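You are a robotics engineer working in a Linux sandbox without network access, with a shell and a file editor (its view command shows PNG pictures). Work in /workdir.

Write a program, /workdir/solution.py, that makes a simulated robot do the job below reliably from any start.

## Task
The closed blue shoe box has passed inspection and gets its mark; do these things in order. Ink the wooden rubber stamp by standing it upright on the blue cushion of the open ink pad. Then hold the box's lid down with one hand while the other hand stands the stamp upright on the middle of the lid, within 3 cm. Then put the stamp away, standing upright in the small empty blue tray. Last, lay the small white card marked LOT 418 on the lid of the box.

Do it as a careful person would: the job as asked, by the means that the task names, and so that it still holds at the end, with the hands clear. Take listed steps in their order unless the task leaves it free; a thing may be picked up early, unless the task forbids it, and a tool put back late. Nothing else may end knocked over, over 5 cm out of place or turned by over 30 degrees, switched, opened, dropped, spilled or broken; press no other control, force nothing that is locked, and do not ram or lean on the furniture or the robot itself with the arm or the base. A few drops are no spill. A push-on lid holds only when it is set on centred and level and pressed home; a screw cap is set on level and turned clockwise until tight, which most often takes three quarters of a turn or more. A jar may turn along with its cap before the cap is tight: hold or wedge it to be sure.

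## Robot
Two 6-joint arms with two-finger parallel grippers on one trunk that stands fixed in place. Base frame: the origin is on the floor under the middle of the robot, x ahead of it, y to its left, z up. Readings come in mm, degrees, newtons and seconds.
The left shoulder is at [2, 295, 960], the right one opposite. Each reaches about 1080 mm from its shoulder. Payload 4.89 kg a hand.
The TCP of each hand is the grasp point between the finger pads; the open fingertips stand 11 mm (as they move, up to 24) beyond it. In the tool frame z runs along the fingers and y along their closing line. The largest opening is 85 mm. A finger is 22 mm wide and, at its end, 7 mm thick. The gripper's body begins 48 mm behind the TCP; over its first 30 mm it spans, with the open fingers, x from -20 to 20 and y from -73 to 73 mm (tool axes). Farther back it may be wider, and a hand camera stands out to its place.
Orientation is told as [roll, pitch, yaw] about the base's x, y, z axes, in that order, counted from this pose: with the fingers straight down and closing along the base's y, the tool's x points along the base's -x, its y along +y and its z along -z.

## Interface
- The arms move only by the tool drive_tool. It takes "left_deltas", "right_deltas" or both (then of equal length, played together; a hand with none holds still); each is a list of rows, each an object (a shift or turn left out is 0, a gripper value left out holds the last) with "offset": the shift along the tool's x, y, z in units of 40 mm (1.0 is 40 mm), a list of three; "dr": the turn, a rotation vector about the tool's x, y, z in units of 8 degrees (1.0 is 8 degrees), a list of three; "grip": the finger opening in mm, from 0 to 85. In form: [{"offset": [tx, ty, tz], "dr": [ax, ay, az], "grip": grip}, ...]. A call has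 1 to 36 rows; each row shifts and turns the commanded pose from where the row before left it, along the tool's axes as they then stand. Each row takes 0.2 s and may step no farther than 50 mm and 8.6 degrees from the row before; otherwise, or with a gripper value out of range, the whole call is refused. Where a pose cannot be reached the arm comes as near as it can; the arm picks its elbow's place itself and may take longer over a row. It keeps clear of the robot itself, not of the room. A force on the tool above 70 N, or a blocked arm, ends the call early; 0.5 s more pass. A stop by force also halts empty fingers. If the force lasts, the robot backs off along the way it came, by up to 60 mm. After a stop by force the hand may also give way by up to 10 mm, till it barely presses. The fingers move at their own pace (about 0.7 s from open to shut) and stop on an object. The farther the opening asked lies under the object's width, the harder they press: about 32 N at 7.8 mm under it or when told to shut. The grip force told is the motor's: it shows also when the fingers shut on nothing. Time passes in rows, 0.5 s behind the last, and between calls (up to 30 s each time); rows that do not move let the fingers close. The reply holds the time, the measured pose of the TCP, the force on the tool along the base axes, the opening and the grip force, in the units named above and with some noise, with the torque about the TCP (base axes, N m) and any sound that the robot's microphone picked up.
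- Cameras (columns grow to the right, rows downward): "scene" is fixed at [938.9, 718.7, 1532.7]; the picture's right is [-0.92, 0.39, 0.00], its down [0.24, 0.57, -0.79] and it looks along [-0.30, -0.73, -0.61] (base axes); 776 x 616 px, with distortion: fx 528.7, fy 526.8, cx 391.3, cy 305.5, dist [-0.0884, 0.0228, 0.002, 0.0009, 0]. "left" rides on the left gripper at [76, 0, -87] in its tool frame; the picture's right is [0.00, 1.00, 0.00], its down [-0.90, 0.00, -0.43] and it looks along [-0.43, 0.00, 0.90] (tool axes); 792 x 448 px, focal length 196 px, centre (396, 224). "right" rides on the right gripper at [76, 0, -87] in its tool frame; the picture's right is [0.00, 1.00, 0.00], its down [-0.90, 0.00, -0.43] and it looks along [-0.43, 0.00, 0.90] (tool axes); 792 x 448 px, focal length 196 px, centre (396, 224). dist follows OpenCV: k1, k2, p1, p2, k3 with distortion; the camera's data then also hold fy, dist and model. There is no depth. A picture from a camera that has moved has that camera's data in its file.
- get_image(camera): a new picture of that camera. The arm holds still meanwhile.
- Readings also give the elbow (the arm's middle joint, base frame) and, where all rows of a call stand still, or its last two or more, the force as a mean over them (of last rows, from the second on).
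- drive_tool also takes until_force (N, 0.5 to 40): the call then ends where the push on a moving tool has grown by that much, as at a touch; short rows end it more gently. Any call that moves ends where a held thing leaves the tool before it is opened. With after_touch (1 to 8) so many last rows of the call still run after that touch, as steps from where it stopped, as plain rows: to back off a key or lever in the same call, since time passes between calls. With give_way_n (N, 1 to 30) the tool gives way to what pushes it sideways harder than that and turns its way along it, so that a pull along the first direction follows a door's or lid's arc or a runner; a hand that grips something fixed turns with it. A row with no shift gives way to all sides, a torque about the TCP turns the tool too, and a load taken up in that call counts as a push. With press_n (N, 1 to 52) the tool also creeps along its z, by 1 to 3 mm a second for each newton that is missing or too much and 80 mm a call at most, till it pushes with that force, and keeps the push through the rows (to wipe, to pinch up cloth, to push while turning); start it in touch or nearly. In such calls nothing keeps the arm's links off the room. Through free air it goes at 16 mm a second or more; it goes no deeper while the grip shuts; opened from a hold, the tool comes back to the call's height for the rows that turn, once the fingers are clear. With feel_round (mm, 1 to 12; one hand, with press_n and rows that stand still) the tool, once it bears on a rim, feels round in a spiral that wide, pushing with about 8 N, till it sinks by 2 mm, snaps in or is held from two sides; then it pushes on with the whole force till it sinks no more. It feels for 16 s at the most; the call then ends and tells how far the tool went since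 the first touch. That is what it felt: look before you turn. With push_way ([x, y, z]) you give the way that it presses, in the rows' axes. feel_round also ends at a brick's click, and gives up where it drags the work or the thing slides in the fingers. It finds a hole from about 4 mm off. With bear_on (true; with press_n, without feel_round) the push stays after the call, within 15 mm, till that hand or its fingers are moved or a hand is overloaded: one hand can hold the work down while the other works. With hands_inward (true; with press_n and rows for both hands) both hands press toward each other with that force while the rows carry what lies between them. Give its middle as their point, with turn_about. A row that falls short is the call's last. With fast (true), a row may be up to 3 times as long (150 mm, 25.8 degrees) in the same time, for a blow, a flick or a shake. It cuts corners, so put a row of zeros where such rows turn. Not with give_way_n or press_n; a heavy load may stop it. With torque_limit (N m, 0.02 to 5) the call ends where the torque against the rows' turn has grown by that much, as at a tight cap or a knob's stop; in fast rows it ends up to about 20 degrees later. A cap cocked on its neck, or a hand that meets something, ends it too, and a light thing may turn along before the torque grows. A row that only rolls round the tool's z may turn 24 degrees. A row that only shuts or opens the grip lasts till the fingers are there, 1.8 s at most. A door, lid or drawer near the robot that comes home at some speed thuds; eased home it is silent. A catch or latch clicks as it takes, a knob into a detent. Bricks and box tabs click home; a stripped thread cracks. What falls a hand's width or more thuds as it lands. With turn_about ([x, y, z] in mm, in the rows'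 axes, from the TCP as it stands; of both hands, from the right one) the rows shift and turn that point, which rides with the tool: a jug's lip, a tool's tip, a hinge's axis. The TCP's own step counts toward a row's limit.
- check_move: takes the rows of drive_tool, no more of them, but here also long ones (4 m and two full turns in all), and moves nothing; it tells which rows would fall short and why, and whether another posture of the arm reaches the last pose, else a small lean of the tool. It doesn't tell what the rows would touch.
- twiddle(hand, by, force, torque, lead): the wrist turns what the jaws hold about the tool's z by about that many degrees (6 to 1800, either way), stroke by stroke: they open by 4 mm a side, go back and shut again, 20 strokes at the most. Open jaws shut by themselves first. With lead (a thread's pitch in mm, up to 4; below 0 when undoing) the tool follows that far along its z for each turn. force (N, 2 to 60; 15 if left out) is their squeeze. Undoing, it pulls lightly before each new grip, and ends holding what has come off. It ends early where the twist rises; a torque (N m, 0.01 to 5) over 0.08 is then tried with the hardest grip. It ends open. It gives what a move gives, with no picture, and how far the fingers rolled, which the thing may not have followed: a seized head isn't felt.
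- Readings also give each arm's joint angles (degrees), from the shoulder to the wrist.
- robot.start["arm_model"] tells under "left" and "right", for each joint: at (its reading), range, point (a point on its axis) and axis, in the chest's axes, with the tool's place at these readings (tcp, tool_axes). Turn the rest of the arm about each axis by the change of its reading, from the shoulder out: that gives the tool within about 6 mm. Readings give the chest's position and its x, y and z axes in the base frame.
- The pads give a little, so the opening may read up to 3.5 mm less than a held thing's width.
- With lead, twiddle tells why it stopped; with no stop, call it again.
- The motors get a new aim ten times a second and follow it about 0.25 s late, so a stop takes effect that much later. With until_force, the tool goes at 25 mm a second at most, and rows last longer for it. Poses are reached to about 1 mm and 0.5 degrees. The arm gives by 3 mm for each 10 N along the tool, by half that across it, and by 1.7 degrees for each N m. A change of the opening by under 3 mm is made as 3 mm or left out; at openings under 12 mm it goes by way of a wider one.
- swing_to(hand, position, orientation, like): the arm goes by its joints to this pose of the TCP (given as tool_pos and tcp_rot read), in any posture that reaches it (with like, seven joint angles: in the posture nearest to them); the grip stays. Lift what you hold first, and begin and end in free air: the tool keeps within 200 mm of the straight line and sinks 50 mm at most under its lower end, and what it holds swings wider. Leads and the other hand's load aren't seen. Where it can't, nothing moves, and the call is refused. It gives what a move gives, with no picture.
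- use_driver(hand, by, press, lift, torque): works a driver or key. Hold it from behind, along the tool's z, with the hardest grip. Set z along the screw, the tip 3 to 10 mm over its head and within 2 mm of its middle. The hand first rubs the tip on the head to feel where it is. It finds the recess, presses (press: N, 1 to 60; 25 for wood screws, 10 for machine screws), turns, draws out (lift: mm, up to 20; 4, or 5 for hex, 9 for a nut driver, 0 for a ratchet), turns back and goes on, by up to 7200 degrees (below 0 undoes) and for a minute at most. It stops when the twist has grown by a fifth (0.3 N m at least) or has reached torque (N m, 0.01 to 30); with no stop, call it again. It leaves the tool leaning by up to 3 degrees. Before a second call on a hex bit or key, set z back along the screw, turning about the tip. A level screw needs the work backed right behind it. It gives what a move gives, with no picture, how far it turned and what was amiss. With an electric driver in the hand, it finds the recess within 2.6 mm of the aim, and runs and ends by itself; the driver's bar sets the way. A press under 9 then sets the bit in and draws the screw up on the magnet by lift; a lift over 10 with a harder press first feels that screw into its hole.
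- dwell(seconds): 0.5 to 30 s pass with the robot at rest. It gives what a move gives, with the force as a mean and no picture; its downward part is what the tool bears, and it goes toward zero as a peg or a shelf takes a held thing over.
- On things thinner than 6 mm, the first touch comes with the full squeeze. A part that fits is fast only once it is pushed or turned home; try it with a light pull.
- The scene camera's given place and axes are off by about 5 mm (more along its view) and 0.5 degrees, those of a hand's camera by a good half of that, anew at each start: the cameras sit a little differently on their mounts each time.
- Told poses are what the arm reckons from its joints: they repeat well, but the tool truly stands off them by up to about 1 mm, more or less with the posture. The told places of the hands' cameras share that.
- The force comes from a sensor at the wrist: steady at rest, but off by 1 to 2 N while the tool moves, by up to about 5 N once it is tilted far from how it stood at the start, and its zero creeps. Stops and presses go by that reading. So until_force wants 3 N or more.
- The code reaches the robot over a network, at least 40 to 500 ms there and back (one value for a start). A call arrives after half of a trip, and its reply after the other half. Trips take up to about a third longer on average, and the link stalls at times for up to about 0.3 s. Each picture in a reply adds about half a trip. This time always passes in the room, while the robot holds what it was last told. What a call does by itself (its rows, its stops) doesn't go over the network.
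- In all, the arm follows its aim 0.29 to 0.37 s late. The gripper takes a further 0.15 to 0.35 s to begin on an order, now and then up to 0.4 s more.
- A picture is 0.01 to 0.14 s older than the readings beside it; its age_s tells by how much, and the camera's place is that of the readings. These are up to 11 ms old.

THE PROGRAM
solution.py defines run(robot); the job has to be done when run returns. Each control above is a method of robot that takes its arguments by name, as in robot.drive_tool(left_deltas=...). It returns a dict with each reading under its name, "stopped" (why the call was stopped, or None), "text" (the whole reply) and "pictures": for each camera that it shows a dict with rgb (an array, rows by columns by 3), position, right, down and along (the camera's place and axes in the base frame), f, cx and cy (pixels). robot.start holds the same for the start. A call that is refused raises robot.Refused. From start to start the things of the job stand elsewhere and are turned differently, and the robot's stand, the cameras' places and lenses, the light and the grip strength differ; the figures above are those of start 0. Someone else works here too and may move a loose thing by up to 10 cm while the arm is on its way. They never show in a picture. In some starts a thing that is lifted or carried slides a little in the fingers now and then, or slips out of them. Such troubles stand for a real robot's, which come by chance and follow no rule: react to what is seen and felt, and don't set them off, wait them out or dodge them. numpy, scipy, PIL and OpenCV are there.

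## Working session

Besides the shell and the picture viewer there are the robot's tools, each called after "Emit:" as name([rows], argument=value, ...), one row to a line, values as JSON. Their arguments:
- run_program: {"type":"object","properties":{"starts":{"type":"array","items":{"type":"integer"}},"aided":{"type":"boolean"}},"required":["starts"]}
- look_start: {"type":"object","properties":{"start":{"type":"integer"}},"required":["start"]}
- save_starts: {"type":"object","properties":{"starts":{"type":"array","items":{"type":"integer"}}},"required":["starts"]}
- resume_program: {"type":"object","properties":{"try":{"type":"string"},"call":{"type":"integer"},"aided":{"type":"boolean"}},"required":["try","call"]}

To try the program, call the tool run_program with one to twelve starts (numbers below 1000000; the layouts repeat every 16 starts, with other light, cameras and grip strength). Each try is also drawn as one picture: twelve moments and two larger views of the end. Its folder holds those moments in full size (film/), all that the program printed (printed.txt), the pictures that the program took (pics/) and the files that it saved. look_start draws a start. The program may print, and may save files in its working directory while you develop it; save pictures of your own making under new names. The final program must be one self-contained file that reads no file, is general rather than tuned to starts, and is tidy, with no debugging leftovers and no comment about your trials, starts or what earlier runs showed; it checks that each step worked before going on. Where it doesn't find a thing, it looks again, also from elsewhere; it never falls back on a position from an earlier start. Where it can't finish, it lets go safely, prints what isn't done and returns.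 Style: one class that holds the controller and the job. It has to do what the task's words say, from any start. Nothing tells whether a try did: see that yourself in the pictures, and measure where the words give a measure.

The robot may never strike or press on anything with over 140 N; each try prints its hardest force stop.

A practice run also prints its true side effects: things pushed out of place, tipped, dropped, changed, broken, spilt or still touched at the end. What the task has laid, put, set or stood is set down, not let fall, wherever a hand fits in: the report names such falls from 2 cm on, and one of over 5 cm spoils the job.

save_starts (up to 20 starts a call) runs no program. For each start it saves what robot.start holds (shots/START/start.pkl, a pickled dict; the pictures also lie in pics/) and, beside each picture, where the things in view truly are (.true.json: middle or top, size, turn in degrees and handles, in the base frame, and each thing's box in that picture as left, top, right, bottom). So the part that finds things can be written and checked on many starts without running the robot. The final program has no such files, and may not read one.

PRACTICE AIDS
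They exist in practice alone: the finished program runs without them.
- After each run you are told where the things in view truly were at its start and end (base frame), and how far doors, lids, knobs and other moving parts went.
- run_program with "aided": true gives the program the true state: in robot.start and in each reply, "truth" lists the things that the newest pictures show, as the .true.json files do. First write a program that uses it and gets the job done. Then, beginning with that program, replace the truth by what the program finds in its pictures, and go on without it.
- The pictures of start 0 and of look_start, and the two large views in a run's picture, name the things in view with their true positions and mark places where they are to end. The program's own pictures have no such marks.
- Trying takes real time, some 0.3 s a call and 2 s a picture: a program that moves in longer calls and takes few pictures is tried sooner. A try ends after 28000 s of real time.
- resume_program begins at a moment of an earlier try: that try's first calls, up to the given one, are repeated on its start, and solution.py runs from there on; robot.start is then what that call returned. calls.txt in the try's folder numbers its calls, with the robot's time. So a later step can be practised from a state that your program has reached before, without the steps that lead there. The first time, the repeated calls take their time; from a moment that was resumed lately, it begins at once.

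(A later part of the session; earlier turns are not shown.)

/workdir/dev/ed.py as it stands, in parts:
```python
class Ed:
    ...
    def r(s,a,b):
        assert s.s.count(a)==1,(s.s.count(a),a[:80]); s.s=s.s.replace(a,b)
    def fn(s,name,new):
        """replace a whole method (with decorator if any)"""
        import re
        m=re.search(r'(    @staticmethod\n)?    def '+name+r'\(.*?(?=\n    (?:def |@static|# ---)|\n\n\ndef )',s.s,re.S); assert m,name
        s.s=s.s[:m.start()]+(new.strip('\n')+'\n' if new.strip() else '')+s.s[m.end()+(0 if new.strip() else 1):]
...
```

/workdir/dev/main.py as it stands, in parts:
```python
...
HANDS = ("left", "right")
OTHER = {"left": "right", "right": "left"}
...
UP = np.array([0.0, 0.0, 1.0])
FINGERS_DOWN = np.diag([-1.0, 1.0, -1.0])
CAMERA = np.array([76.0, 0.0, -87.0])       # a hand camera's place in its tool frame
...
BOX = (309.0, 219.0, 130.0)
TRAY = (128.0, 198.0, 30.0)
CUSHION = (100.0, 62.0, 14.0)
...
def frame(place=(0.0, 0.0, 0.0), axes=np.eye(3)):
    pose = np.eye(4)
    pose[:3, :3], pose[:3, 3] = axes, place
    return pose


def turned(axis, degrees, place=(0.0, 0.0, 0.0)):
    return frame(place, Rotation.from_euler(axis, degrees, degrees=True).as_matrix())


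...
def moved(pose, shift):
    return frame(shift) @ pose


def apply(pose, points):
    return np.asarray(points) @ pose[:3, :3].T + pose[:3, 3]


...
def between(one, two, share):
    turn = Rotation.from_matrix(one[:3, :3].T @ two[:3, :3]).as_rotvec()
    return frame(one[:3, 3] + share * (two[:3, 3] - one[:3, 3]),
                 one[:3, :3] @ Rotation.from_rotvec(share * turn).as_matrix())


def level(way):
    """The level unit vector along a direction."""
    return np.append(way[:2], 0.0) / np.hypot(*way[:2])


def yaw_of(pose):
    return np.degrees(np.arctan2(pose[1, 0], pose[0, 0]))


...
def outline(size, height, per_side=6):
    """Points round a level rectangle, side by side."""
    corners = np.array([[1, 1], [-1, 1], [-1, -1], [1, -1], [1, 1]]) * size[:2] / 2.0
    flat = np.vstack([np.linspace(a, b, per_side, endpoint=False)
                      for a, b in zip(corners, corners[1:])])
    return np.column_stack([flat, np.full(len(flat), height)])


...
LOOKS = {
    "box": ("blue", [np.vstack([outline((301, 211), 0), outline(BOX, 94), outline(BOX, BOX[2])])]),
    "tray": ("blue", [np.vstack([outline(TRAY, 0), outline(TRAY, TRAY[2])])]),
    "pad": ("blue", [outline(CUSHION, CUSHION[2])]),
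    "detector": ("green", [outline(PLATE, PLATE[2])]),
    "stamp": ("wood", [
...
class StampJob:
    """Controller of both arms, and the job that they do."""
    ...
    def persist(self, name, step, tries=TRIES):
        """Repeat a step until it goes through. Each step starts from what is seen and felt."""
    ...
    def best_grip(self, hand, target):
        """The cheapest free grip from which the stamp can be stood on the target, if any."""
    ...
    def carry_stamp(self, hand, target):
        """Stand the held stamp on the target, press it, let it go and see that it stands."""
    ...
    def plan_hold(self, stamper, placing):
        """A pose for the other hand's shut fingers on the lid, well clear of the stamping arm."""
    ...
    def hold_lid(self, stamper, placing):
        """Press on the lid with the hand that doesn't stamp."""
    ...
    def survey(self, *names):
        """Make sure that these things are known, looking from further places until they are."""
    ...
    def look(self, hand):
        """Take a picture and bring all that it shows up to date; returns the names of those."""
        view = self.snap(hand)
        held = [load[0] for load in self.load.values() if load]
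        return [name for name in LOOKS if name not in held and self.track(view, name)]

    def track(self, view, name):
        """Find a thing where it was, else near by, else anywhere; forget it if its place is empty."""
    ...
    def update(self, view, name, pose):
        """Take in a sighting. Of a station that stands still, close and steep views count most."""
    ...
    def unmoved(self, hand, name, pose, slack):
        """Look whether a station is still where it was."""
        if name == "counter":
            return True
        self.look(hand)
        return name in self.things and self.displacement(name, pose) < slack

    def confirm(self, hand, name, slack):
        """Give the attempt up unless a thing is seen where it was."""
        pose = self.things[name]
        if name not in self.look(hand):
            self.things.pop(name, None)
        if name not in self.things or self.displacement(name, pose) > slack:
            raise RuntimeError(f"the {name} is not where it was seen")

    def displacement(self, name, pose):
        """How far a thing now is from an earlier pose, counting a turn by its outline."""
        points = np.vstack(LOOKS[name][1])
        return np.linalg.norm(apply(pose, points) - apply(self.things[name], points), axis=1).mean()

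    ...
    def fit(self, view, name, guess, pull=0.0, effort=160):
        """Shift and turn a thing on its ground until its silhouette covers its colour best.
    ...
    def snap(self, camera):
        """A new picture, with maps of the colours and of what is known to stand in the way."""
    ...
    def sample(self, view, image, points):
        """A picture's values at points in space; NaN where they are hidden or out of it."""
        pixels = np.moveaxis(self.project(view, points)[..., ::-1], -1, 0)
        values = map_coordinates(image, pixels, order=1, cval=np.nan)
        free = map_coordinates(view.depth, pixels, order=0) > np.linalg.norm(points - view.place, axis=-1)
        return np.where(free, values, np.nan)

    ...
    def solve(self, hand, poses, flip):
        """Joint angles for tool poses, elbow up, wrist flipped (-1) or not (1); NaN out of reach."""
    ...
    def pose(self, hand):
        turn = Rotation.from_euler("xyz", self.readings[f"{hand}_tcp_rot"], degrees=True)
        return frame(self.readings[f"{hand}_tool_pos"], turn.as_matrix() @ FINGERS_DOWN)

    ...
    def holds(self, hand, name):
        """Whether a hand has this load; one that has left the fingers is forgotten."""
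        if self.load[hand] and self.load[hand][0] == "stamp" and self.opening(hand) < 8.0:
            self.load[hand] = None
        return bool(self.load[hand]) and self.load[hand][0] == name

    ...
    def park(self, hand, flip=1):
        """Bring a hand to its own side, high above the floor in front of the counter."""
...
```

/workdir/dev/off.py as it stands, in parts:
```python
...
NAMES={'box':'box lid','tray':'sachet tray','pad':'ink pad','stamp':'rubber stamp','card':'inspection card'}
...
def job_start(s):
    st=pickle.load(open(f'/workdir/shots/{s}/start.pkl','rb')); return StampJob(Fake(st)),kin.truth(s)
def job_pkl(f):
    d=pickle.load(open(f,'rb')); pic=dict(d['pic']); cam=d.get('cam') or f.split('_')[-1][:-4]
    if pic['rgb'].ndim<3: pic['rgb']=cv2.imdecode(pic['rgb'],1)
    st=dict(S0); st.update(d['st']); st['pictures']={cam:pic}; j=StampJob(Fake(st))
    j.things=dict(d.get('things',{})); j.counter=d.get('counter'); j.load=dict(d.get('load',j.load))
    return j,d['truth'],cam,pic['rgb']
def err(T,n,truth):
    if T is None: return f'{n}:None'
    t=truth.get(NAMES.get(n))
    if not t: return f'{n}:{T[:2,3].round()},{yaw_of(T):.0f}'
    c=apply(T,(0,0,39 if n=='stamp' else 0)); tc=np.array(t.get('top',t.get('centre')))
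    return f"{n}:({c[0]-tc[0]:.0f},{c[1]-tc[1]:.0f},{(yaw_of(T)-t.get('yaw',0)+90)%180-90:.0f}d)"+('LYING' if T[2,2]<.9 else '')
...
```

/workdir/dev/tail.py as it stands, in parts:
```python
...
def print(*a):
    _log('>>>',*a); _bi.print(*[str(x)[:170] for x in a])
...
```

View /workdir/runs/013_start101/film.png

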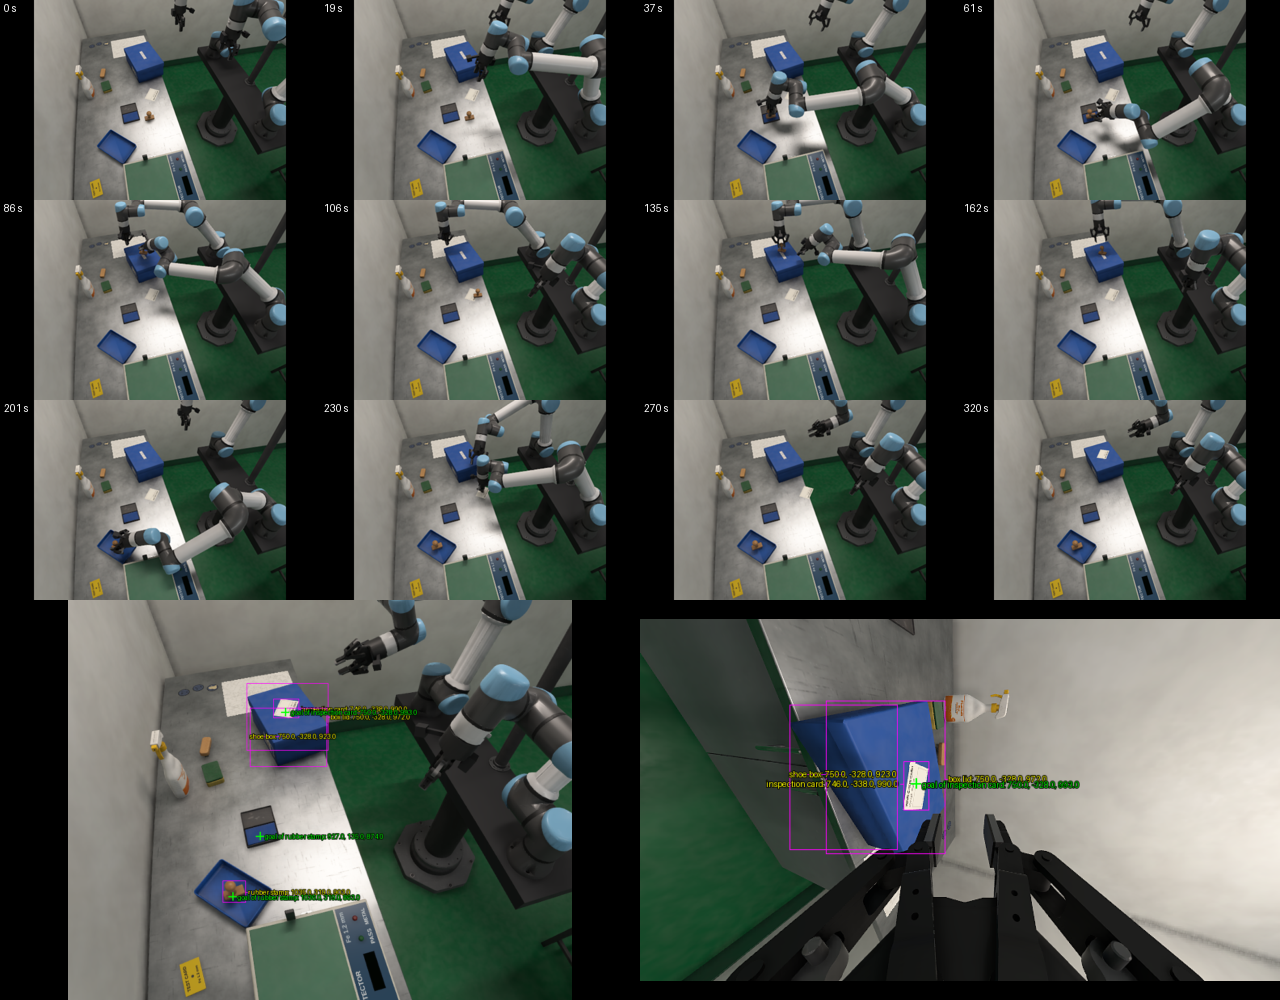

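```bash
cd /workdir/runs; ls 013_start101 013_start101/film; ls 013_start101/pics | head -100 | tr '\n' ' '; head -c 3500 013_start101/calls.txt
```

```text
013_start101:
calls.txt
film
film.png
pics
printed.txt
solution.py

013_start101/film:
00_0s.png
01_19s.png
02_37s.png
03_61s.png
04_86s.png
05_106s.png
06_135s.png
07_162s.png
08_201s.png
09_230s.png
10_270s.png
11_320s.png
000_left.json 000_left.png 000_right.json 000_right.png 000_scene.json 000_scene.png 001_left.json 001_left.png 004_left.json 004_left.png 007_right.json 007_right.png 012_left.json 012_left.png 016_left.json 016_left.png 021_left.json 021_left.png 026_left.json 026_left.png 031_left.json 031_left.png 036_left.json 036_left.png 039_left.json 039_left.png 046_left.json 046_left.png 050_right.json 050_right.png 059_left.json 059_left.png 065_right.json 065_right.png 068_right.json 068_right.png 074_right.json 074_right.png 078_left.json 078_left.png 084_right.json 084_right.png 088_right.json 088_right.png 093_right.json 093_right.png 102_left.json 102_left.png 105_left.json 105_left.png 111_left.json 111_left.png 115_left.json 115_left.png 119_left.json 119_left.png 120_left.json 120_left.png 121_right.json 121_right.png 122_scene.json 122_scene.png 124_left.json 124_left.png 130_right.json 130_right.png 132_right.json 132_right.png 135_right.json 135_right.png 137_right.json 137_right.png 141_right.json 141_right.png 143_right.json 143_right.png 145_left.json 145_left.png 153_left.json 153_left.png 155_left.json 155_left.png 161_left.json 161_left.png 166_left.json 166_left.png 170_right.json 170_right.png 176_left.json 176_left.png 177_right.json 177_right.png 1 0.1 s get_image
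2 8.1 s drive_tool
3 8.2 s get_image
4 13.9 s drive_tool
5 14.0 s get_image
6 17.9 s drive_tool
7 19.4 s drive_tool
8 21.8 s drive_tool
9 21.9 s get_image
10 23.4 s drive_tool
11 25.3 s drive_tool
12 25.4 s get_image
13 27.2 s drive_tool
14 29.0 s drive_tool
15 31.5 s drive_tool
16 31.6 s get_image
17 33.7 s drive_tool
18 34.8 s drive_tool
19 37.4 s drive_tool
20 37.5 s get_image
21 39.4 s drive_tool
22 41.7 s drive_tool
23 44.1 s drive_tool
24 44.1 s get_image
25 53.7 s drive_tool
26 60.9 s drive_tool
27 60.9 s get_image
28 62.6 s drive_tool
29 64.6 s drive_tool
30 64.7 s get_image
31 66.5 s drive_tool
32 68.3 s drive_tool
33 76.4 s drive_tool
34 77.3 s drive_tool
35 77.4 s get_image
36 81.0 s drive_tool
37 85.5 s drive_tool
38 85.6 s get_image
39 92.2 s drive_tool
40 93.1 s drive_tool
41 94.3 s drive_tool
42 96.8 s drive_tool
43 98.5 s drive_tool
44 100.8 s drive_tool
45 100.9 s get_image
46 105.8 s drive_tool
47 107.7 s drive_tool
48 111.7 s drive_tool
49 111.8 s get_image
50 113.2 s drive_tool
51 115.2 s drive_tool
52 115.2 s get_image
53 117.1 s drive_tool
54 118.9 s drive_tool
55 125.8 s drive_tool
56 125.8 s get_image
57 128.2 s drive_tool
58 135.1 s drive_tool
59 135.2 s get_image
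60 137.2 s drive_tool
61 139.2 s drive_tool
62 141.1 s drive_tool
63 142.3 s dwell
64 142.4 s get_image
65 143.5 s drive_tool
66 144.6 s drive_tool
67 147.1 s drive_tool
68 147.2 s get_image
69 149.1 s drive_tool
70 151.2 s drive_tool
71 153.5 s drive_tool
72 153.6 s get_image
73 154.9 s dwell
74 156.8 s drive_tool
75 161.6 s drive_tool
76 167.1 s drive_tool
77 169.0 s drive_tool
78 174.8 s drive_tool
79 174.9 s get_image
80 176.3 s drive_tool
81 178.3 s drive_tool
82 178.3 s get_image
83 180.3 s drive_tool
84 182.1 s drive_tool
85 190.3 s drive_tool
86 194.0 s drive_tool
87 194.1 s get_image
88 195.2 s drive_tool
89 196.8 s drive_tool
90 199.1 s drive_tool
91 199.2 s get_image
92 201.1 s drive_tool
93 203.4 s drive_tool
94 203.5 s get_image
95 203.8 s get_image
96 204.4 s get_image
97 205.2 s get_image
98 209.8 s drive_tool
99 210.1 s get_image
100 213.2 s drive_tool
101 216.1 s drive_tool
102 218.0 s drive_tool
103 219.9 s drive_tool
104 220.1 s get_image
105 224.8 s drive_tool
106 224.9 s get_image
107 230.3 s drive_tool
108 230.4 s get_image
109 233.8 s drive_tool
110 233.9 s get_image
111 242.9 s drive_tool
112 245.2 s drive_tool
113 245.3 s get_image
114 248.4 s drive_tool
115 248.5 s get_image
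116 251.3 s drive_tool
117 251.4 s get_image
118 256.2 s drive_tool
119 264.0 s drive_tool
120 268.4 s swing_to
121 270.2 s drive_tool
122 273.9 s drive_tool
123 274.0 s get_image
124 277.9 s drive_tool
125 277.9 s get_image
126 279.8 s drive_tool
127 281.2 s drive_tool
128 285.3 s drive_tool
129 286.3 s drive_tool
130 286.3 s get_image
131 289.0 s drive_tool
132 290.1 s drive_tool
133 291.7 s drive_tool
134 294.0 s drive_tool
135 294.1 s get_image
136 297.3 s drive_tool
137 303.7 s drive_tool
138 303.8 s get_image
139 306.0 s drive_tool
140 307.6 s drive_tool
141 311.1 s drive_tool
142 313.6 s drive_tool
143 315.8 s drive_tool
144 315.8 s get_image
145 316.7 s get_image
146 319.6 s drive_tool
```

View /workdir/runs/013_start101/pics/050_right.png

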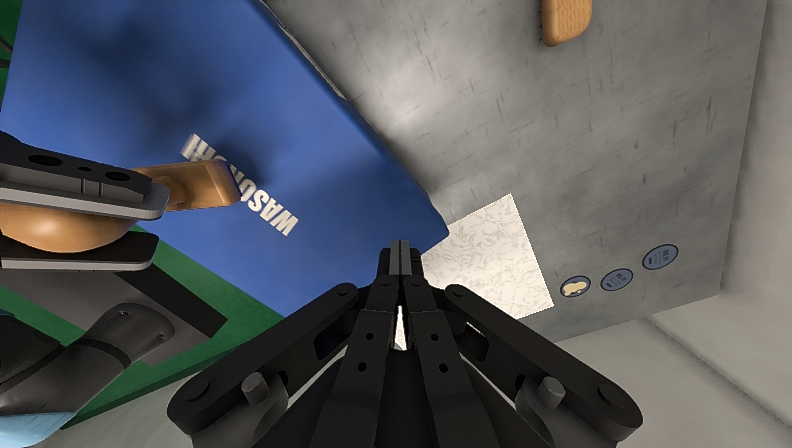

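```bash
cd /workdir/dev; cat replay.py; cat ../runs/013_start101/pics/050_right.json; ./py -c "
import cv2,numpy as np
d='../runs/013_start101/'
a=cv2.imread(d+'film/05_106s.png'); print(a.shape)
b=cv2.imread(d+'pics/059_left.png'); c=cv2.imread(d+'pics/046_left.png')
cv2.imwrite('/tmp/m.png',np.vstack([b,c]))
"
```

```text
from cardv import *
from multiprocessing import Pool
def truthpose(t,n):
    x=t.get(NAMES[n]); return None if x is None else np.array(x.get('top',x.get('centre')))[:2]
def one(run):
    things={}; E={n:[] for n in('box','tray','pad')}; lid=np.zeros(3); votes=[]
    for f in sorted(glob.glob(run+'/c*.pkl')):
        d=pickle.load(open(f,'rb'))
        if d['cam']=='scene' or d['counter'] is None or 'card' in d['things'] or any(l and l[0]=='card' for l in d['load'].values()): continue
        j,t,cam,rgb=job_pkl(f); keep={k:v for k,v in j.things.items() if k in('stamp','detector')}; j.things=dict(things,**keep)
        if hasattr(j,'pad_lid'): j.pad_lid=lid
        v=j.snap(cam)
        for n in E: j.track(v,n)
        things={k:v for k,v in j.things.items() if k in E}
        if hasattr(j,'pad_lid') and 'ink pad' in t:
            lid=j.pad_lid; votes.append(round(float(lid@turned('z',t['ink pad']['yaw'])[:3,1]),1))
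        for n in E:
            if n in things and truthpose(t,n) is not None: E[n].append(np.linalg.norm(things[n][:2,3]-truthpose(t,n)))
    return E,votes
runs=sorted(sum([glob.glob(f'/workdir/runs/{a}*') for a in sys.argv[1:]],[]))
with Pool(2) as p: R=p.map(one,runs)
for n in('box','tray','pad'):
    print(n,np.percentile(sum([r[0][n] for r in R],[]),[50,75,90,99,100]).round(1))
print([(r[1][1],r[1][3],min(r[1][1:]),r[1][-1]) for r in R if len(r[1])>3])
{"position": [890.9, -353.5, 1150.2], "right": [0.8643, -0.5028, -0.0023], "down": [-0.4526, -0.78, 0.4321], "along": [-0.2191, -0.3724, -0.9018], "f": 196.3, "cx": 396.0, "cy": 224.0, "age_s": 0.024}(400, 640, 3)
```

View /workdir/runs/013_start109/film.png

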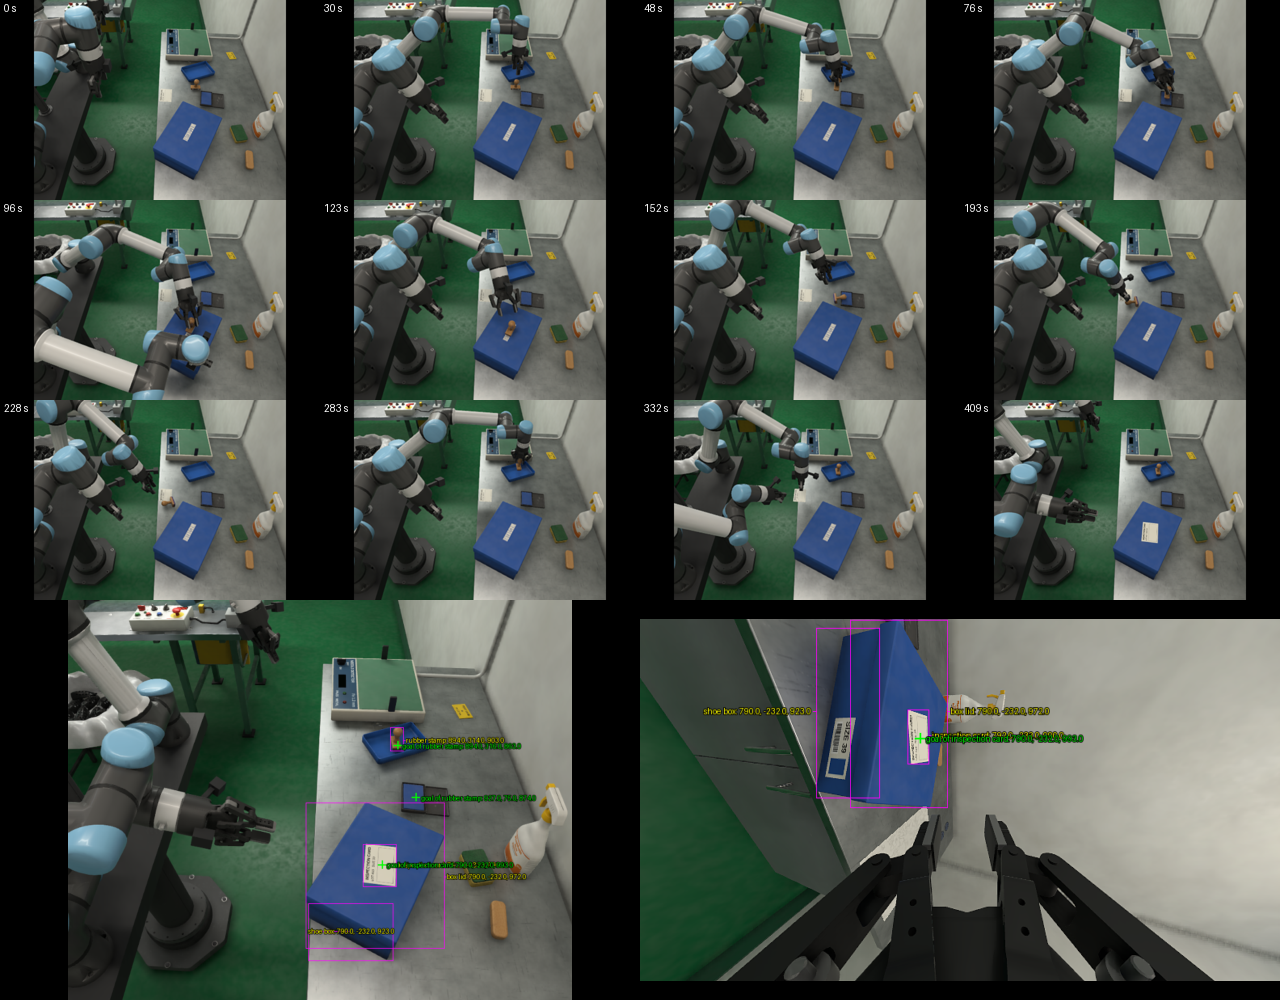

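```bash
cd /workdir/dev; cat > /tmp/r.py <<'EOF'
from off import *
def campose(f):
    d=json.load(open(f)); A=np.array([d['right'],d['down'],d['along']]).T
    B=np.array([[0,1,0],[-.9,0,-.43],[-.43,0,.9]]).T; B=B/np.linalg.norm(B,axis=0)
    R=Rotation.from_matrix(A@np.linalg.inv(B)).as_matrix(); return frame(np.array(d['position'])-R@CAMERA,R),d
D='../runs/013_start101/pics/'
j,t=job_start(5); j.survey()
for h,f,o in(('left','046_left',31),('right','050_right',0)):
    T,d=campose(D+f+'.json'); q=j.solve(h,T,1)
    j.readings.update({h+'_tool_pos':T[:3,3].tolist(),h+'_tcp_rot':Rotation.from_matrix(T[:3,:3]@FINGERS_DOWN).as_euler('xyz',degrees=True).tolist(),h+'_joint angles':np.insert(q,2,0).tolist(),h+'_opening':o})
    d['rgb']=cv2.imread(D+f+'.png')[...,::-1]; j.robot.pics[h]=d
j.things={'box':turned('z',102,(750,-327,860))}
for h in HANDS:
    v=j.snap(h); f=j.fit(v,'box',j.things['box'],pull=1.); print(h,f.match,f.seen,f.pose[:2,3])
EOF
cp /tmp/r.py r_.py; ./py r_.py; rm r_.py
```

```text
left 0.9146586 0.18272932199981742 [ 747.63656792 -322.17367975]
right 0.9286541 0.6571080468547948 [ 752.86768794 -338.98423229]
```

```bash
cd /workdir/dev; cat > rp.py <<'EOF'
"""replay the hand pictures of an unaided run (no pkl): usage rp.py RUN layout lo hi"""
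from off import *
import glob
def campose(f):
    d=json.load(open(f)); A=np.array([d['right'],d['down'],d['along']]).T
    B=np.array([[0,1,0],[-.9,0,-.43],[-.43,0,.9]]).T; B=B/np.linalg.norm(B,axis=0)
    R=Rotation.from_matrix(A@np.linalg.inv(B)).as_matrix(); return frame(np.array(d['position'])-R@CAMERA,R),d
def load(j,f,o=60):
    h=f.split('_')[-1][:-5]; T,d=campose(f); q=j.solve(h,T,1)
    if not np.isfinite(q).all(): q=j.solve(h,T,-1)
    j.readings.update({h+'_tool_pos':T[:3,3].tolist(),h+'_tcp_rot':Rotation.from_matrix(T[:3,:3]@FINGERS_DOWN).as_euler('xyz',degrees=True).tolist(),h+'_joint angles':np.insert(q,2,0).tolist(),h+'_opening':o})
    d['rgb']=np.ascontiguousarray(cv2.imread(f[:-5]+'.png')[...,::-1]); j.robot.pics=dict(j.robot.pics); j.robot.pics[h]=d; return h
if __name__=='__main__':
    j,t=job_start(int(sys.argv[2])); j.survey()
    for f in sorted(glob.glob(f'../runs/{sys.argv[1]}/pics/*.json')):
        n=int(f.split('/')[-1][:3])
        if 'scene' in f or not int(sys.argv[3])<=n<=int(sys.argv[4]): continue
        h=load(j,f); before=j.things.get('box'); v=j.snap(h)
        x=j.fit(v,'box',before,pull=1.) if before is not None else None
        names=j.look(h)
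        print(n,h,names,err(j.things.get('box'),'box',t),*([f'm{x.match:.2f} s{x.seen:.2f}',err(x.pose,'box',t),f"d{j.displacement('box',before):.0f}"] if x else []))
EOF
./py rp.py 013_start101 5 1 90
```

```text
1 left ['pad', 'stamp'] box:None
4 left ['box', 'tray', 'pad', 'detector', 'stamp'] box:(-1,16,-0d)
7 right ['tray', 'pad', 'stamp'] box:(-1,16,-0d) m0.87 s0.01 box:(5,0,2d) d0
12 left ['tray', 'pad', 'stamp'] box:(-1,16,-0d) m0.97 s0.20 box:(-18,15,-6d) d0
16 left ['pad', 'stamp'] box:(-1,16,-0d) m0.00 s0.00 box:(-1,16,-0d) d0
21 left ['tray', 'pad', 'stamp'] box:(-1,16,-0d) m0.00 s0.00 box:(-1,16,-0d) d0
26 left ['tray', 'stamp'] box:(-1,16,-0d) m0.00 s0.00 box:(-1,16,-0d) d0
31 left ['tray', 'pad', 'stamp'] box:(-1,16,-0d) m0.00 s0.00 box:(-1,16,-0d) d0
36 left ['box', 'tray', 'pad', 'stamp'] box:(-1,16,-0d) m0.94 s0.64 box:(-9,7,3d) d0
39 left ['box', 'tray', 'pad', 'stamp'] box:(-1,16,-0d) m0.90 s0.31 box:(0,11,-1d) d0
46 left [] box:(-1,16,-0d) m0.79 s0.20 box:(-0,6,-1d) d0
50 right ['box'] box:(-1,16,-0d) m0.89 s0.64 box:(-1,16,-0d) d0
59 left ['box', 'tray', 'pad'] box:(-1,15,0d) m0.94 s0.88 box:(10,-3,1d) d1
65 right ['pad', 'stamp'] box:(-1,15,0d) m0.70 s0.01 box:(-1,17,0d) d0
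68 right ['pad', 'stamp'] box:(-1,15,0d) m0.00 s0.00 box:(-1,15,0d) d0
74 right ['box'] box:(0,10,-0d) m0.89 s0.72 box:(3,-6,-0d) d5
78 left ['box'] box:(1,9,-0d) m0.94 s0.96 box:(6,-2,-0d) d1
84 right ['box', 'stamp'] box:(2,6,-0d) m0.86 s0.73 box:(6,-5,-0d) d4
88 right ['box', 'stamp'] box:(2,3,-0d) m0.88 s0.69 box:(1,-6,-1d) d3
```

```bash
cd /workdir/dev; grep -h "truth:" ../runs/0{08,09,10,11,12}*/printed.txt | grep -o "box lid [0-9]*mm" | sort -k3 -n | awk '{printf "%s ", $3}'; echo; grep -h "truth:" ../runs/0{08,09,10,11,12}*/printed.txt | grep -o "ink pad [0-9]*mm" | sort -k3 -n | awk '{printf "%s ", $3}'; echo
cat > boxeval.py <<'EOF'
from off import *
import glob
from multiprocessing import Pool
def truthT(t,n):
    x=t.get(NAMES[n])
    if x is None: return None
    yaw=x['yaw']
    if n=='tray' and 'top' not in x: return None
    return turned('z',yaw,(*x.get('top',x.get('centre'))[:2],860.))
def one(run):
    R=[]; rng=np.random.default_rng(0)
    for f in sorted(glob.glob(run+'/c*.pkl')):
        d=pickle.load(open(f,'rb'))
        if d['cam']=='scene' or d['counter'] is None: continue
        j,t,cam,rgb=job_pkl(f); v=j.snap(cam)
        for n in('box','pad','tray'):
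            T=truthT(t,n)
            if T is None or np.linalg.norm(T[:3,3]-v.place)>750: continue
            a=rng.uniform(0,6.3); G=moved(T,(8*np.cos(a),8*np.sin(a),0))
            x=j.fit(v,n,G,pull=1.)
            if x.seen<.25 or x.match<.78: continue
            P=apply(T,LOOKS[n][1][0]); s=v.place-P; top=apply(T,outline({'box':BOX,'pad':CUSHION,'tray':TRAY}[n],P[:,2].max()-860))
            vis=np.isfinite(j.sample(v,v.light,top+UP*3)).mean()
            R.append(dict(f=f,n=n,e=x.pose[:2,3]-T[:2,3],yaw=(yaw_of(x.pose)-yaw_of(T)+90)%180-90,seen=x.seen,match=x.match,h=s[:,2].min(),dmax=np.linalg.norm(s,axis=1).max(),flat=np.hypot(*(v.place-T[:3,3])[:2]),vis=vis,rad=(x.pose[:3,3]-T[:3,3])@level(T[:3,3]-v.place)))
    return R
if __name__=='__main__':
    runs=sorted(sum([glob.glob(f'/workdir/runs/{a}*') for a in sys.argv[1:]],[]))
    with Pool(2) as p: R=sum(p.map(one,runs,1),[])
    pickle.dump(R,open('/tmp/be.pkl','wb')); print(len(R))
EOF
time ./py boxeval.py 009 010 012
./py -c "
import pickle,numpy as np
R=[r for r in pickle.load(open('/tmp/be.pkl','rb')) if r['n']=='box']
for h0,h1 in((-200,60),(60,130),(130,200),(200,280),(280,600)):
  for f0,f1 in((0,150),(150,300),(300,450),(450,800)):
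    for s0,s1 in((.25,.6),(.6,.9),(.9,1.1)):
      A=[r for r in R if h0<r['h']<=h1 and f0<r['flat']<=f1 and s0<r['seen']<=s1]
      if len(A)>4: print((h0,h1),(f0,f1),(s0,s1),len(A),np.percentile([np.linalg.norm(r['e']) for r in A],[50,90,100]).round(),'rad',np.mean([r['rad'] for r in A]).round(1))
"
```

```text
0mm 1mm 1mm 2mm 2mm 3mm 3mm 3mm 3mm 3mm 3mm 3mm 4mm 4mm 4mm 4mm 4mm 5mm 5mm 5mm 5mm 5mm 6mm 6mm 6mm 6mm 6mm 7mm 8mm 8mm 9mm 9mm 9mm 10mm 10mm 11mm 12mm 
0mm 1mm 1mm 1mm 1mm 1mm 1mm 1mm 1mm 1mm 1mm 1mm 2mm 2mm 2mm 2mm 2mm 2mm 2mm 2mm 2mm 2mm 2mm 2mm 3mm 3mm 3mm 3mm 3mm 3mm 3mm 3mm 4mm 4mm 4mm 4mm 4mm 4mm 4mm 4mm 6mm 6mm 6mm 9mm 10mm 147mm 283mm 
3248
(-200, 60) (300, 450) (0.25, 0.6) 8 [ 7. 12. 13.] rad 2.5
(60, 130) (0, 150) (0.6, 0.9) 17 [ 6. 12. 17.] rad 0.8
(60, 130) (150, 300) (0.25, 0.6) 20 [6. 8. 9.] rad 1.6
(60, 130) (150, 300) (0.6, 0.9) 11 [ 5.  7. 11.] rad 3.3
(60, 130) (150, 300) (0.9, 1.1) 6 [5. 7. 8.] rad 3.5
(60, 130) (300, 450) (0.25, 0.6) 89 [ 7. 12. 17.] rad 2.6
(60, 130) (300, 450) (0.6, 0.9) 13 [ 6.  9. 17.] rad 1.3
(60, 130) (300, 450) (0.9, 1.1) 11 [ 3.  4. 10.] rad 2.4
(60, 130) (450, 800) (0.25, 0.6) 8 [10. 12. 13.] rad 3.1
(60, 130) (450, 800) (0.6, 0.9) 24 [ 6. 12. 14.] rad 1.5
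(60, 130) (450, 800) (0.9, 1.1) 17 [ 7.  9. 16.] rad 5.3
(130, 200) (0, 150) (0.25, 0.6) 63 [ 6. 10. 14.] rad -0.6
(130, 200) (0, 150) (0.6, 0.9) 19 [ 3.  7. 13.] rad 0.9
(130, 200) (150, 300) (0.25, 0.6) 9 [7. 8. 8.] rad -3.2
(130, 200) (150, 300) (0.6, 0.9) 22 [3. 5. 7.] rad 1.9
(130, 200) (300, 450) (0.25, 0.6) 7 [7. 7. 8.] rad -5.1
(130, 200) (300, 450) (0.6, 0.9) 17 [ 6.  9. 10.] rad 3.9
(130, 200) (300, 450) (0.9, 1.1) 21 [ 7. 10. 11.] rad 3.4
(130, 200) (450, 800) (0.25, 0.6) 10 [ 5.  9. 11.] rad 1.5
(130, 200) (450, 800) (0.6, 0.9) 30 [ 6. 12. 18.] rad 3.0
(200, 280) (0, 150) (0.25, 0.6) 73 [ 5. 10. 14.] rad -2.3
(200, 280) (0, 150) (0.6, 0.9) 47 [ 4. 11. 14.] rad -2.8
(200, 280) (150, 300) (0.25, 0.6) 40 [4. 7. 9.] rad -0.9
(200, 280) (150, 300) (0.6, 0.9) 20 [ 6.  8. 10.] rad -1.0
(200, 280) (150, 300) (0.9, 1.1) 41 [ 7. 10. 10.] rad 4.4
(200, 280) (300, 450) (0.6, 0.9) 19 [ 9. 10. 10.] rad 5.6
(200, 280) (300, 450) (0.9, 1.1) 88 [ 6. 12. 17.] rad 2.4
(200, 280) (450, 800) (0.6, 0.9) 39 [ 8. 16. 17.] rad 6.7
(200, 280) (450, 800) (0.9, 1.1) 39 [ 9. 15. 16.] rad 4.4
(280, 600) (150, 300) (0.25, 0.6) 25 [3. 7. 8.] rad -0.0
(280, 600) (150, 300) (0.6, 0.9) 25 [ 7. 10. 11.] rad 3.9
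(280, 600) (150, 300) (0.9, 1.1) 57 [ 5. 10. 13.] rad -0.2
(280, 600) (300, 450) (0.25, 0.6) 14 [ 9. 10. 12.] rad 7.7
(280, 600) (300, 450) (0.6, 0.9) 32 [5. 8. 9.] rad 0.6
(280, 600) (300, 450) (0.9, 1.1) 58 [ 7. 12. 18.] rad -0.9
(280, 600) (450, 800) (0.25, 0.6) 17 [ 7. 11. 13.] rad 1.8
(280, 600) (450, 800) (0.6, 0.9) 26 [ 6. 11. 12.] rad 5.5
real	1m43.421s
user	3m10.278s
sys	0m1.385s
```

```bash
cd /workdir/dev; cat > fuse.py <<'EOF'
from off import *
import glob, main
from boxeval import truthT
from multiprocessing import Pool
def mk(power,keep,floor):
    def update(self, view, name, pose):
        sights = view.place - apply(pose, LOOKS[name][1][0])
        w = (max(sights[:, 2].min(),floor) / np.sum(sights ** 2, axis=1).max())**power
        if name != "stamp" and name in self.things and self.displacement(name, pose) < 32:
            W=keep*self.W[name]+w
            pose = between(self.things[name], pose, w/W); w=W
        self.W[name]=w; self.things[name] = pose
    return update
V={'old':StampJob.update,'p1k1':mk(1,1,20),'p1k.8':mk(1,.8,20),'p2k1':mk(2,1,20),'p2k.8':mk(2,.8,20),'p1k1f80':mk(1,1,80)}
def one(run):
    S={k:({}, {}) for k in V}; E={k:{n:[] for n in('box','tray','pad')} for k in V}
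    log=open(run+'/log.txt').read().split('\n'); crit={}
    calls=[l for l in log if l.startswith('#')]
    for a,b in zip(calls,calls[1:]):
        if 'lower_stamp/unmoved' in a: crit[int(a.split()[0][1:])]=1
    for f in sorted(glob.glob(run+'/c*.pkl')):
        d=pickle.load(open(f,'rb'))
        if d['cam']=='scene' or d['counter'] is None or 'card' in d['things']: continue
        j,t,cam,rgb=job_pkl(f); keep={k:v for k,v in j.things.items() if k in('stamp','detector')}
        j.things=dict(S['old'][0],**keep); v=j.snap(cam)
        for k,u in V.items():
            j.things=dict(S[k][0],**keep); j.W=S[k][1]; j.update=u.__get__(j)
            for n in('box','tray','pad'): j.track(v,n)
            S[k]=({n:x for n,x in j.things.items() if n in('box','tray','pad')},j.W)
            if int(f.split('/c')[-1][:3]) in crit:
                for n in('box','tray','pad'):
                    T=truthT(t,n)
                    if T is not None and n in j.things and np.linalg.norm((j.pose(cam)[:3,3]-T[:3,3])[:2])<70: E[k][n].append(np.linalg.norm(j.things[n][:2,3]-T[:2,3]))
    return E
runs=sorted(sum([glob.glob(f'/workdir/runs/{a}*') for a in sys.argv[1:]],[]))
with Pool(2) as p: R=p.map(one,runs,1)
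for k in V: print(k,*[f"{n} {len(sum([r[k][n] for r in R],[]))} {np.percentile(sum([r[k][n] for r in R],[]),[50,75,90,100]).round(1)}" for n in('box','tray','pad')])
EOF
time ./py fuse.py 008 009 010 012
```

```text
old box 114 [ 4.5  7.9 10.5 12.4] tray 62 [3.4 4.8 5.9 7.9] pad 50 [2.5 3.6 4.6 6.4]
p1k1 box 114 [ 4.   6.   8.7 12.4] tray 62 [3.6 5.2 6.4 7.9] pad 50 [2.4 3.1 4.6 6.3]
p1k.8 box 114 [ 3.9  6.1  8.7 10.7] tray 62 [3.7 5.4 6.1 7.6] pad 50 [2.4 3.1 4.5 6.5]
p2k1 box 114 [ 4.1  6.2  9.9 12. ] tray 62 [3.5 4.9 5.7 7.6] pad 50 [2.3 3.2 4.6 6.4]
p2k.8 box 114 [ 4.5  6.2  9.2 11.7] tray 62 [3.5 4.7 5.5 7.9] pad 50 [2.4 3.4 4.7 6.1]
p1k1f80 box 114 [ 4.   6.1  8.5 12.4] tray 62 [3.6 5.2 6.4 7.9] pad 50 [2.4 3.1 4.6 6.3]
real	3m5.343s
user	5m48.142s
sys	0m1.417s
```

```bash
cd /workdir/dev; cp main.py main_013.py; cat > /tmp/e.py <<'EOF'
import sys; sys.path.insert(0,'/workdir/dev')
from ed import Ed
e=Ed()
e.r('''        self.counter = None                     # on the counter's front edge, x pointing inward
''','''        self.evidence = {}                      # name: weight of the sightings behind that pose
        self.counter = None                     # on the counter's front edge, x pointing inward
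''')
e.r('''        if name != "stamp" and name in self.things and self.displacement(name, pose) < 25:
            sights = view.place - apply(pose, LOOKS[name][1][0])
            trust = 200.0 * sights[:, 2].min() / np.sum(sights ** 2, axis=1).max()
            pose = between(self.things[name], pose, np.clip(trust, 0.0, 0.7))
        self.things[name] = pose
''','''        sights = view.place - apply(pose, LOOKS[name][1][0])
        weight = total = max(sights[:, 2].min(), 20.0) / np.sum(sights ** 2, axis=1).max()
        if name != "stamp" and name in self.things and self.displacement(name, pose) < 30:
            total += 0.8 * self.evidence[name]
            pose = between(self.things[name], pose, weight / total)
        self.things[name], self.evidence[name] = pose, total
''')
e.r('''        if target == "box":
            self.hold_lid(hand, tool)
            if not self.unmoved(hand, target, station, 20.0):
                return None
''','''        if target == "box" and not (self.hold_lid(hand, tool) and self.unmoved(hand, target, station, 20.0)):
            return None
''')
e.r('''        """Press on the lid with the hand that doesn't stamp."""
        hand, tool = OTHER[stamper], self.plan_hold(stamper, placing)
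''','''        """Press on the lid with the hand that doesn't stamp; False if the box has moved."""
        hand, tool = OTHER[stamper], self.plan_hold(stamper, placing)
''')
e.r('''        self.confirm(hand, "box", 18.0)
''','''        if not self.unmoved(hand, "box", self.things["box"], 18.0):
            self.park(hand)
            return False
''')
e.r('''            raise RuntimeError("the hand does not bear on the lid")
''','''            raise RuntimeError("the hand does not bear on the lid")
        return True
''')
e.r('self.confirm(hand, "stamp", 25.0)','self.confirm_stamp(hand, 25.0)')
e.r('self.confirm(hand, "stamp", 7.0)','self.confirm_stamp(hand, 7.0)')
e.fn('confirm','''
    def confirm_stamp(self, hand, slack):
        """Give the attempt up unless the stamp is seen where it was."""
        pose = self.things["stamp"]
        if not self.see_stamp(hand) or self.displacement("stamp", pose) > slack:
            raise RuntimeError("the stamp is not where it was seen")

    def see_stamp(self, hand):
        """Look at the stamp where it has to be in sight, and forget its place if it is not."""
        if "stamp" not in self.look(hand):
            self.things.pop("stamp", None)
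        return "stamp" in self.things
''')
e.r('''        if "stamp" not in self.look(hand):
            self.things.pop("stamp", None)
        self.survey("box", "tray", "pad", "stamp")
''','''        self.see_stamp(hand)
        self.survey("box", "tray", "pad", "stamp")
''')
e.r('''            if self.holds(hand, "stamp"):
                self.carry_stamp(hand, "counter")
''','''            if self.holds(hand, "stamp"):
                self.spot_card()
                self.carry_stamp(hand, "counter")
''')
e.r('''                continue
            plans = [self.best_grip(hand, target) for hand in HANDS]
''','''                continue
            if target == "counter":
                self.spot_card()
            plans = [self.best_grip(hand, target) for hand in HANDS]
''')
e.r('''    def watch_card(self, hand, keep_off):''','''    def spot_card(self):
        """Learn where the card lies, if that can be done, so that the stamp is not stood on it."""
        if "card" not in self.things:
            self.persist("looking for the card", self.find_card, tries=1)

    def watch_card(self, hand, keep_off):''')
e.w()
EOF
./py /tmp/e.py; sed -i 's/j.things=dict(d.get(.things.,{}));/j.things=dict(d.get("things",{})); j.evidence=dict.fromkeys(LOOKS,1e-3);/' off.py; time ./py sim.py 0 4 5 9; ./py simlie.py 0 1 2 3 4 5 | cut -c1-200
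(cat main.py tail.py; echo "DROP_STAMP, DROP_CARD, TRIES = 1, 0.0, 8"; cat drop.py) > ../solution.py
```

```text
OK   0 90c 834r gap52 6s l:s@14 l:s@130 r:s@3 r:c@130 0 
OK   4 91c 819r gap28 6s l:s@14 r:s@130 l:s@3 r:c@130 1 putting the stamp away: the stamp is not where it was seen
OK   5 86c 759r gap33 8s l:s@14 l:s@130 l:s@3 r:c@130 1 putting the stamp away: the stamp is not where it was seen
OK   9 81c 739r gap43 4s l:s@14 r:s@130 l:s@3 r:c@130 0 
0 free [994, 164, 876] ax-97 end OK   0 106c 989r gap33 9s l:s@0 l:s@14 l:s@130 r:s@3 r:c@130 0 
1 free [999, -93, 876] ax-108  FAIL 1 15c 203r gap37 3s  9 inking the stamp: no grip on the stamp is in reach | not done: inking the stamp, stamping the lid, putting the stamp away, laying the card on
2 tray [811, 273, 878] ax-70  OK   2 105c 956r gap42 10s l:s@0L l:s@0 l:s@14 r:s@130 l:s@3 r:c@130 0 
3 padlid [1037, 72, 878] ax-56  OK   3 107c 1076r gap43 7s l:s@0L l:s@0 l:s@14 r:s@130 r:s@3 r:c@130 0 
4 lid [780, -341, 1006] ax29 end OK   4 107c 998r gap33 7s r:s@0 l:s@14 r:s@130 l:s@3 r:c@130 1 inking the stamp: the stamp is not where it was seen
5 bybox [851, 201, 876] ax-68  OK   5 94c 852r gap30 8s l:s@0 l:s@14 l:s@130 l:s@3 r:c@130 0 
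5 6
real	0m14.633s
user	0m25.591s
sys	0m0.119s
```

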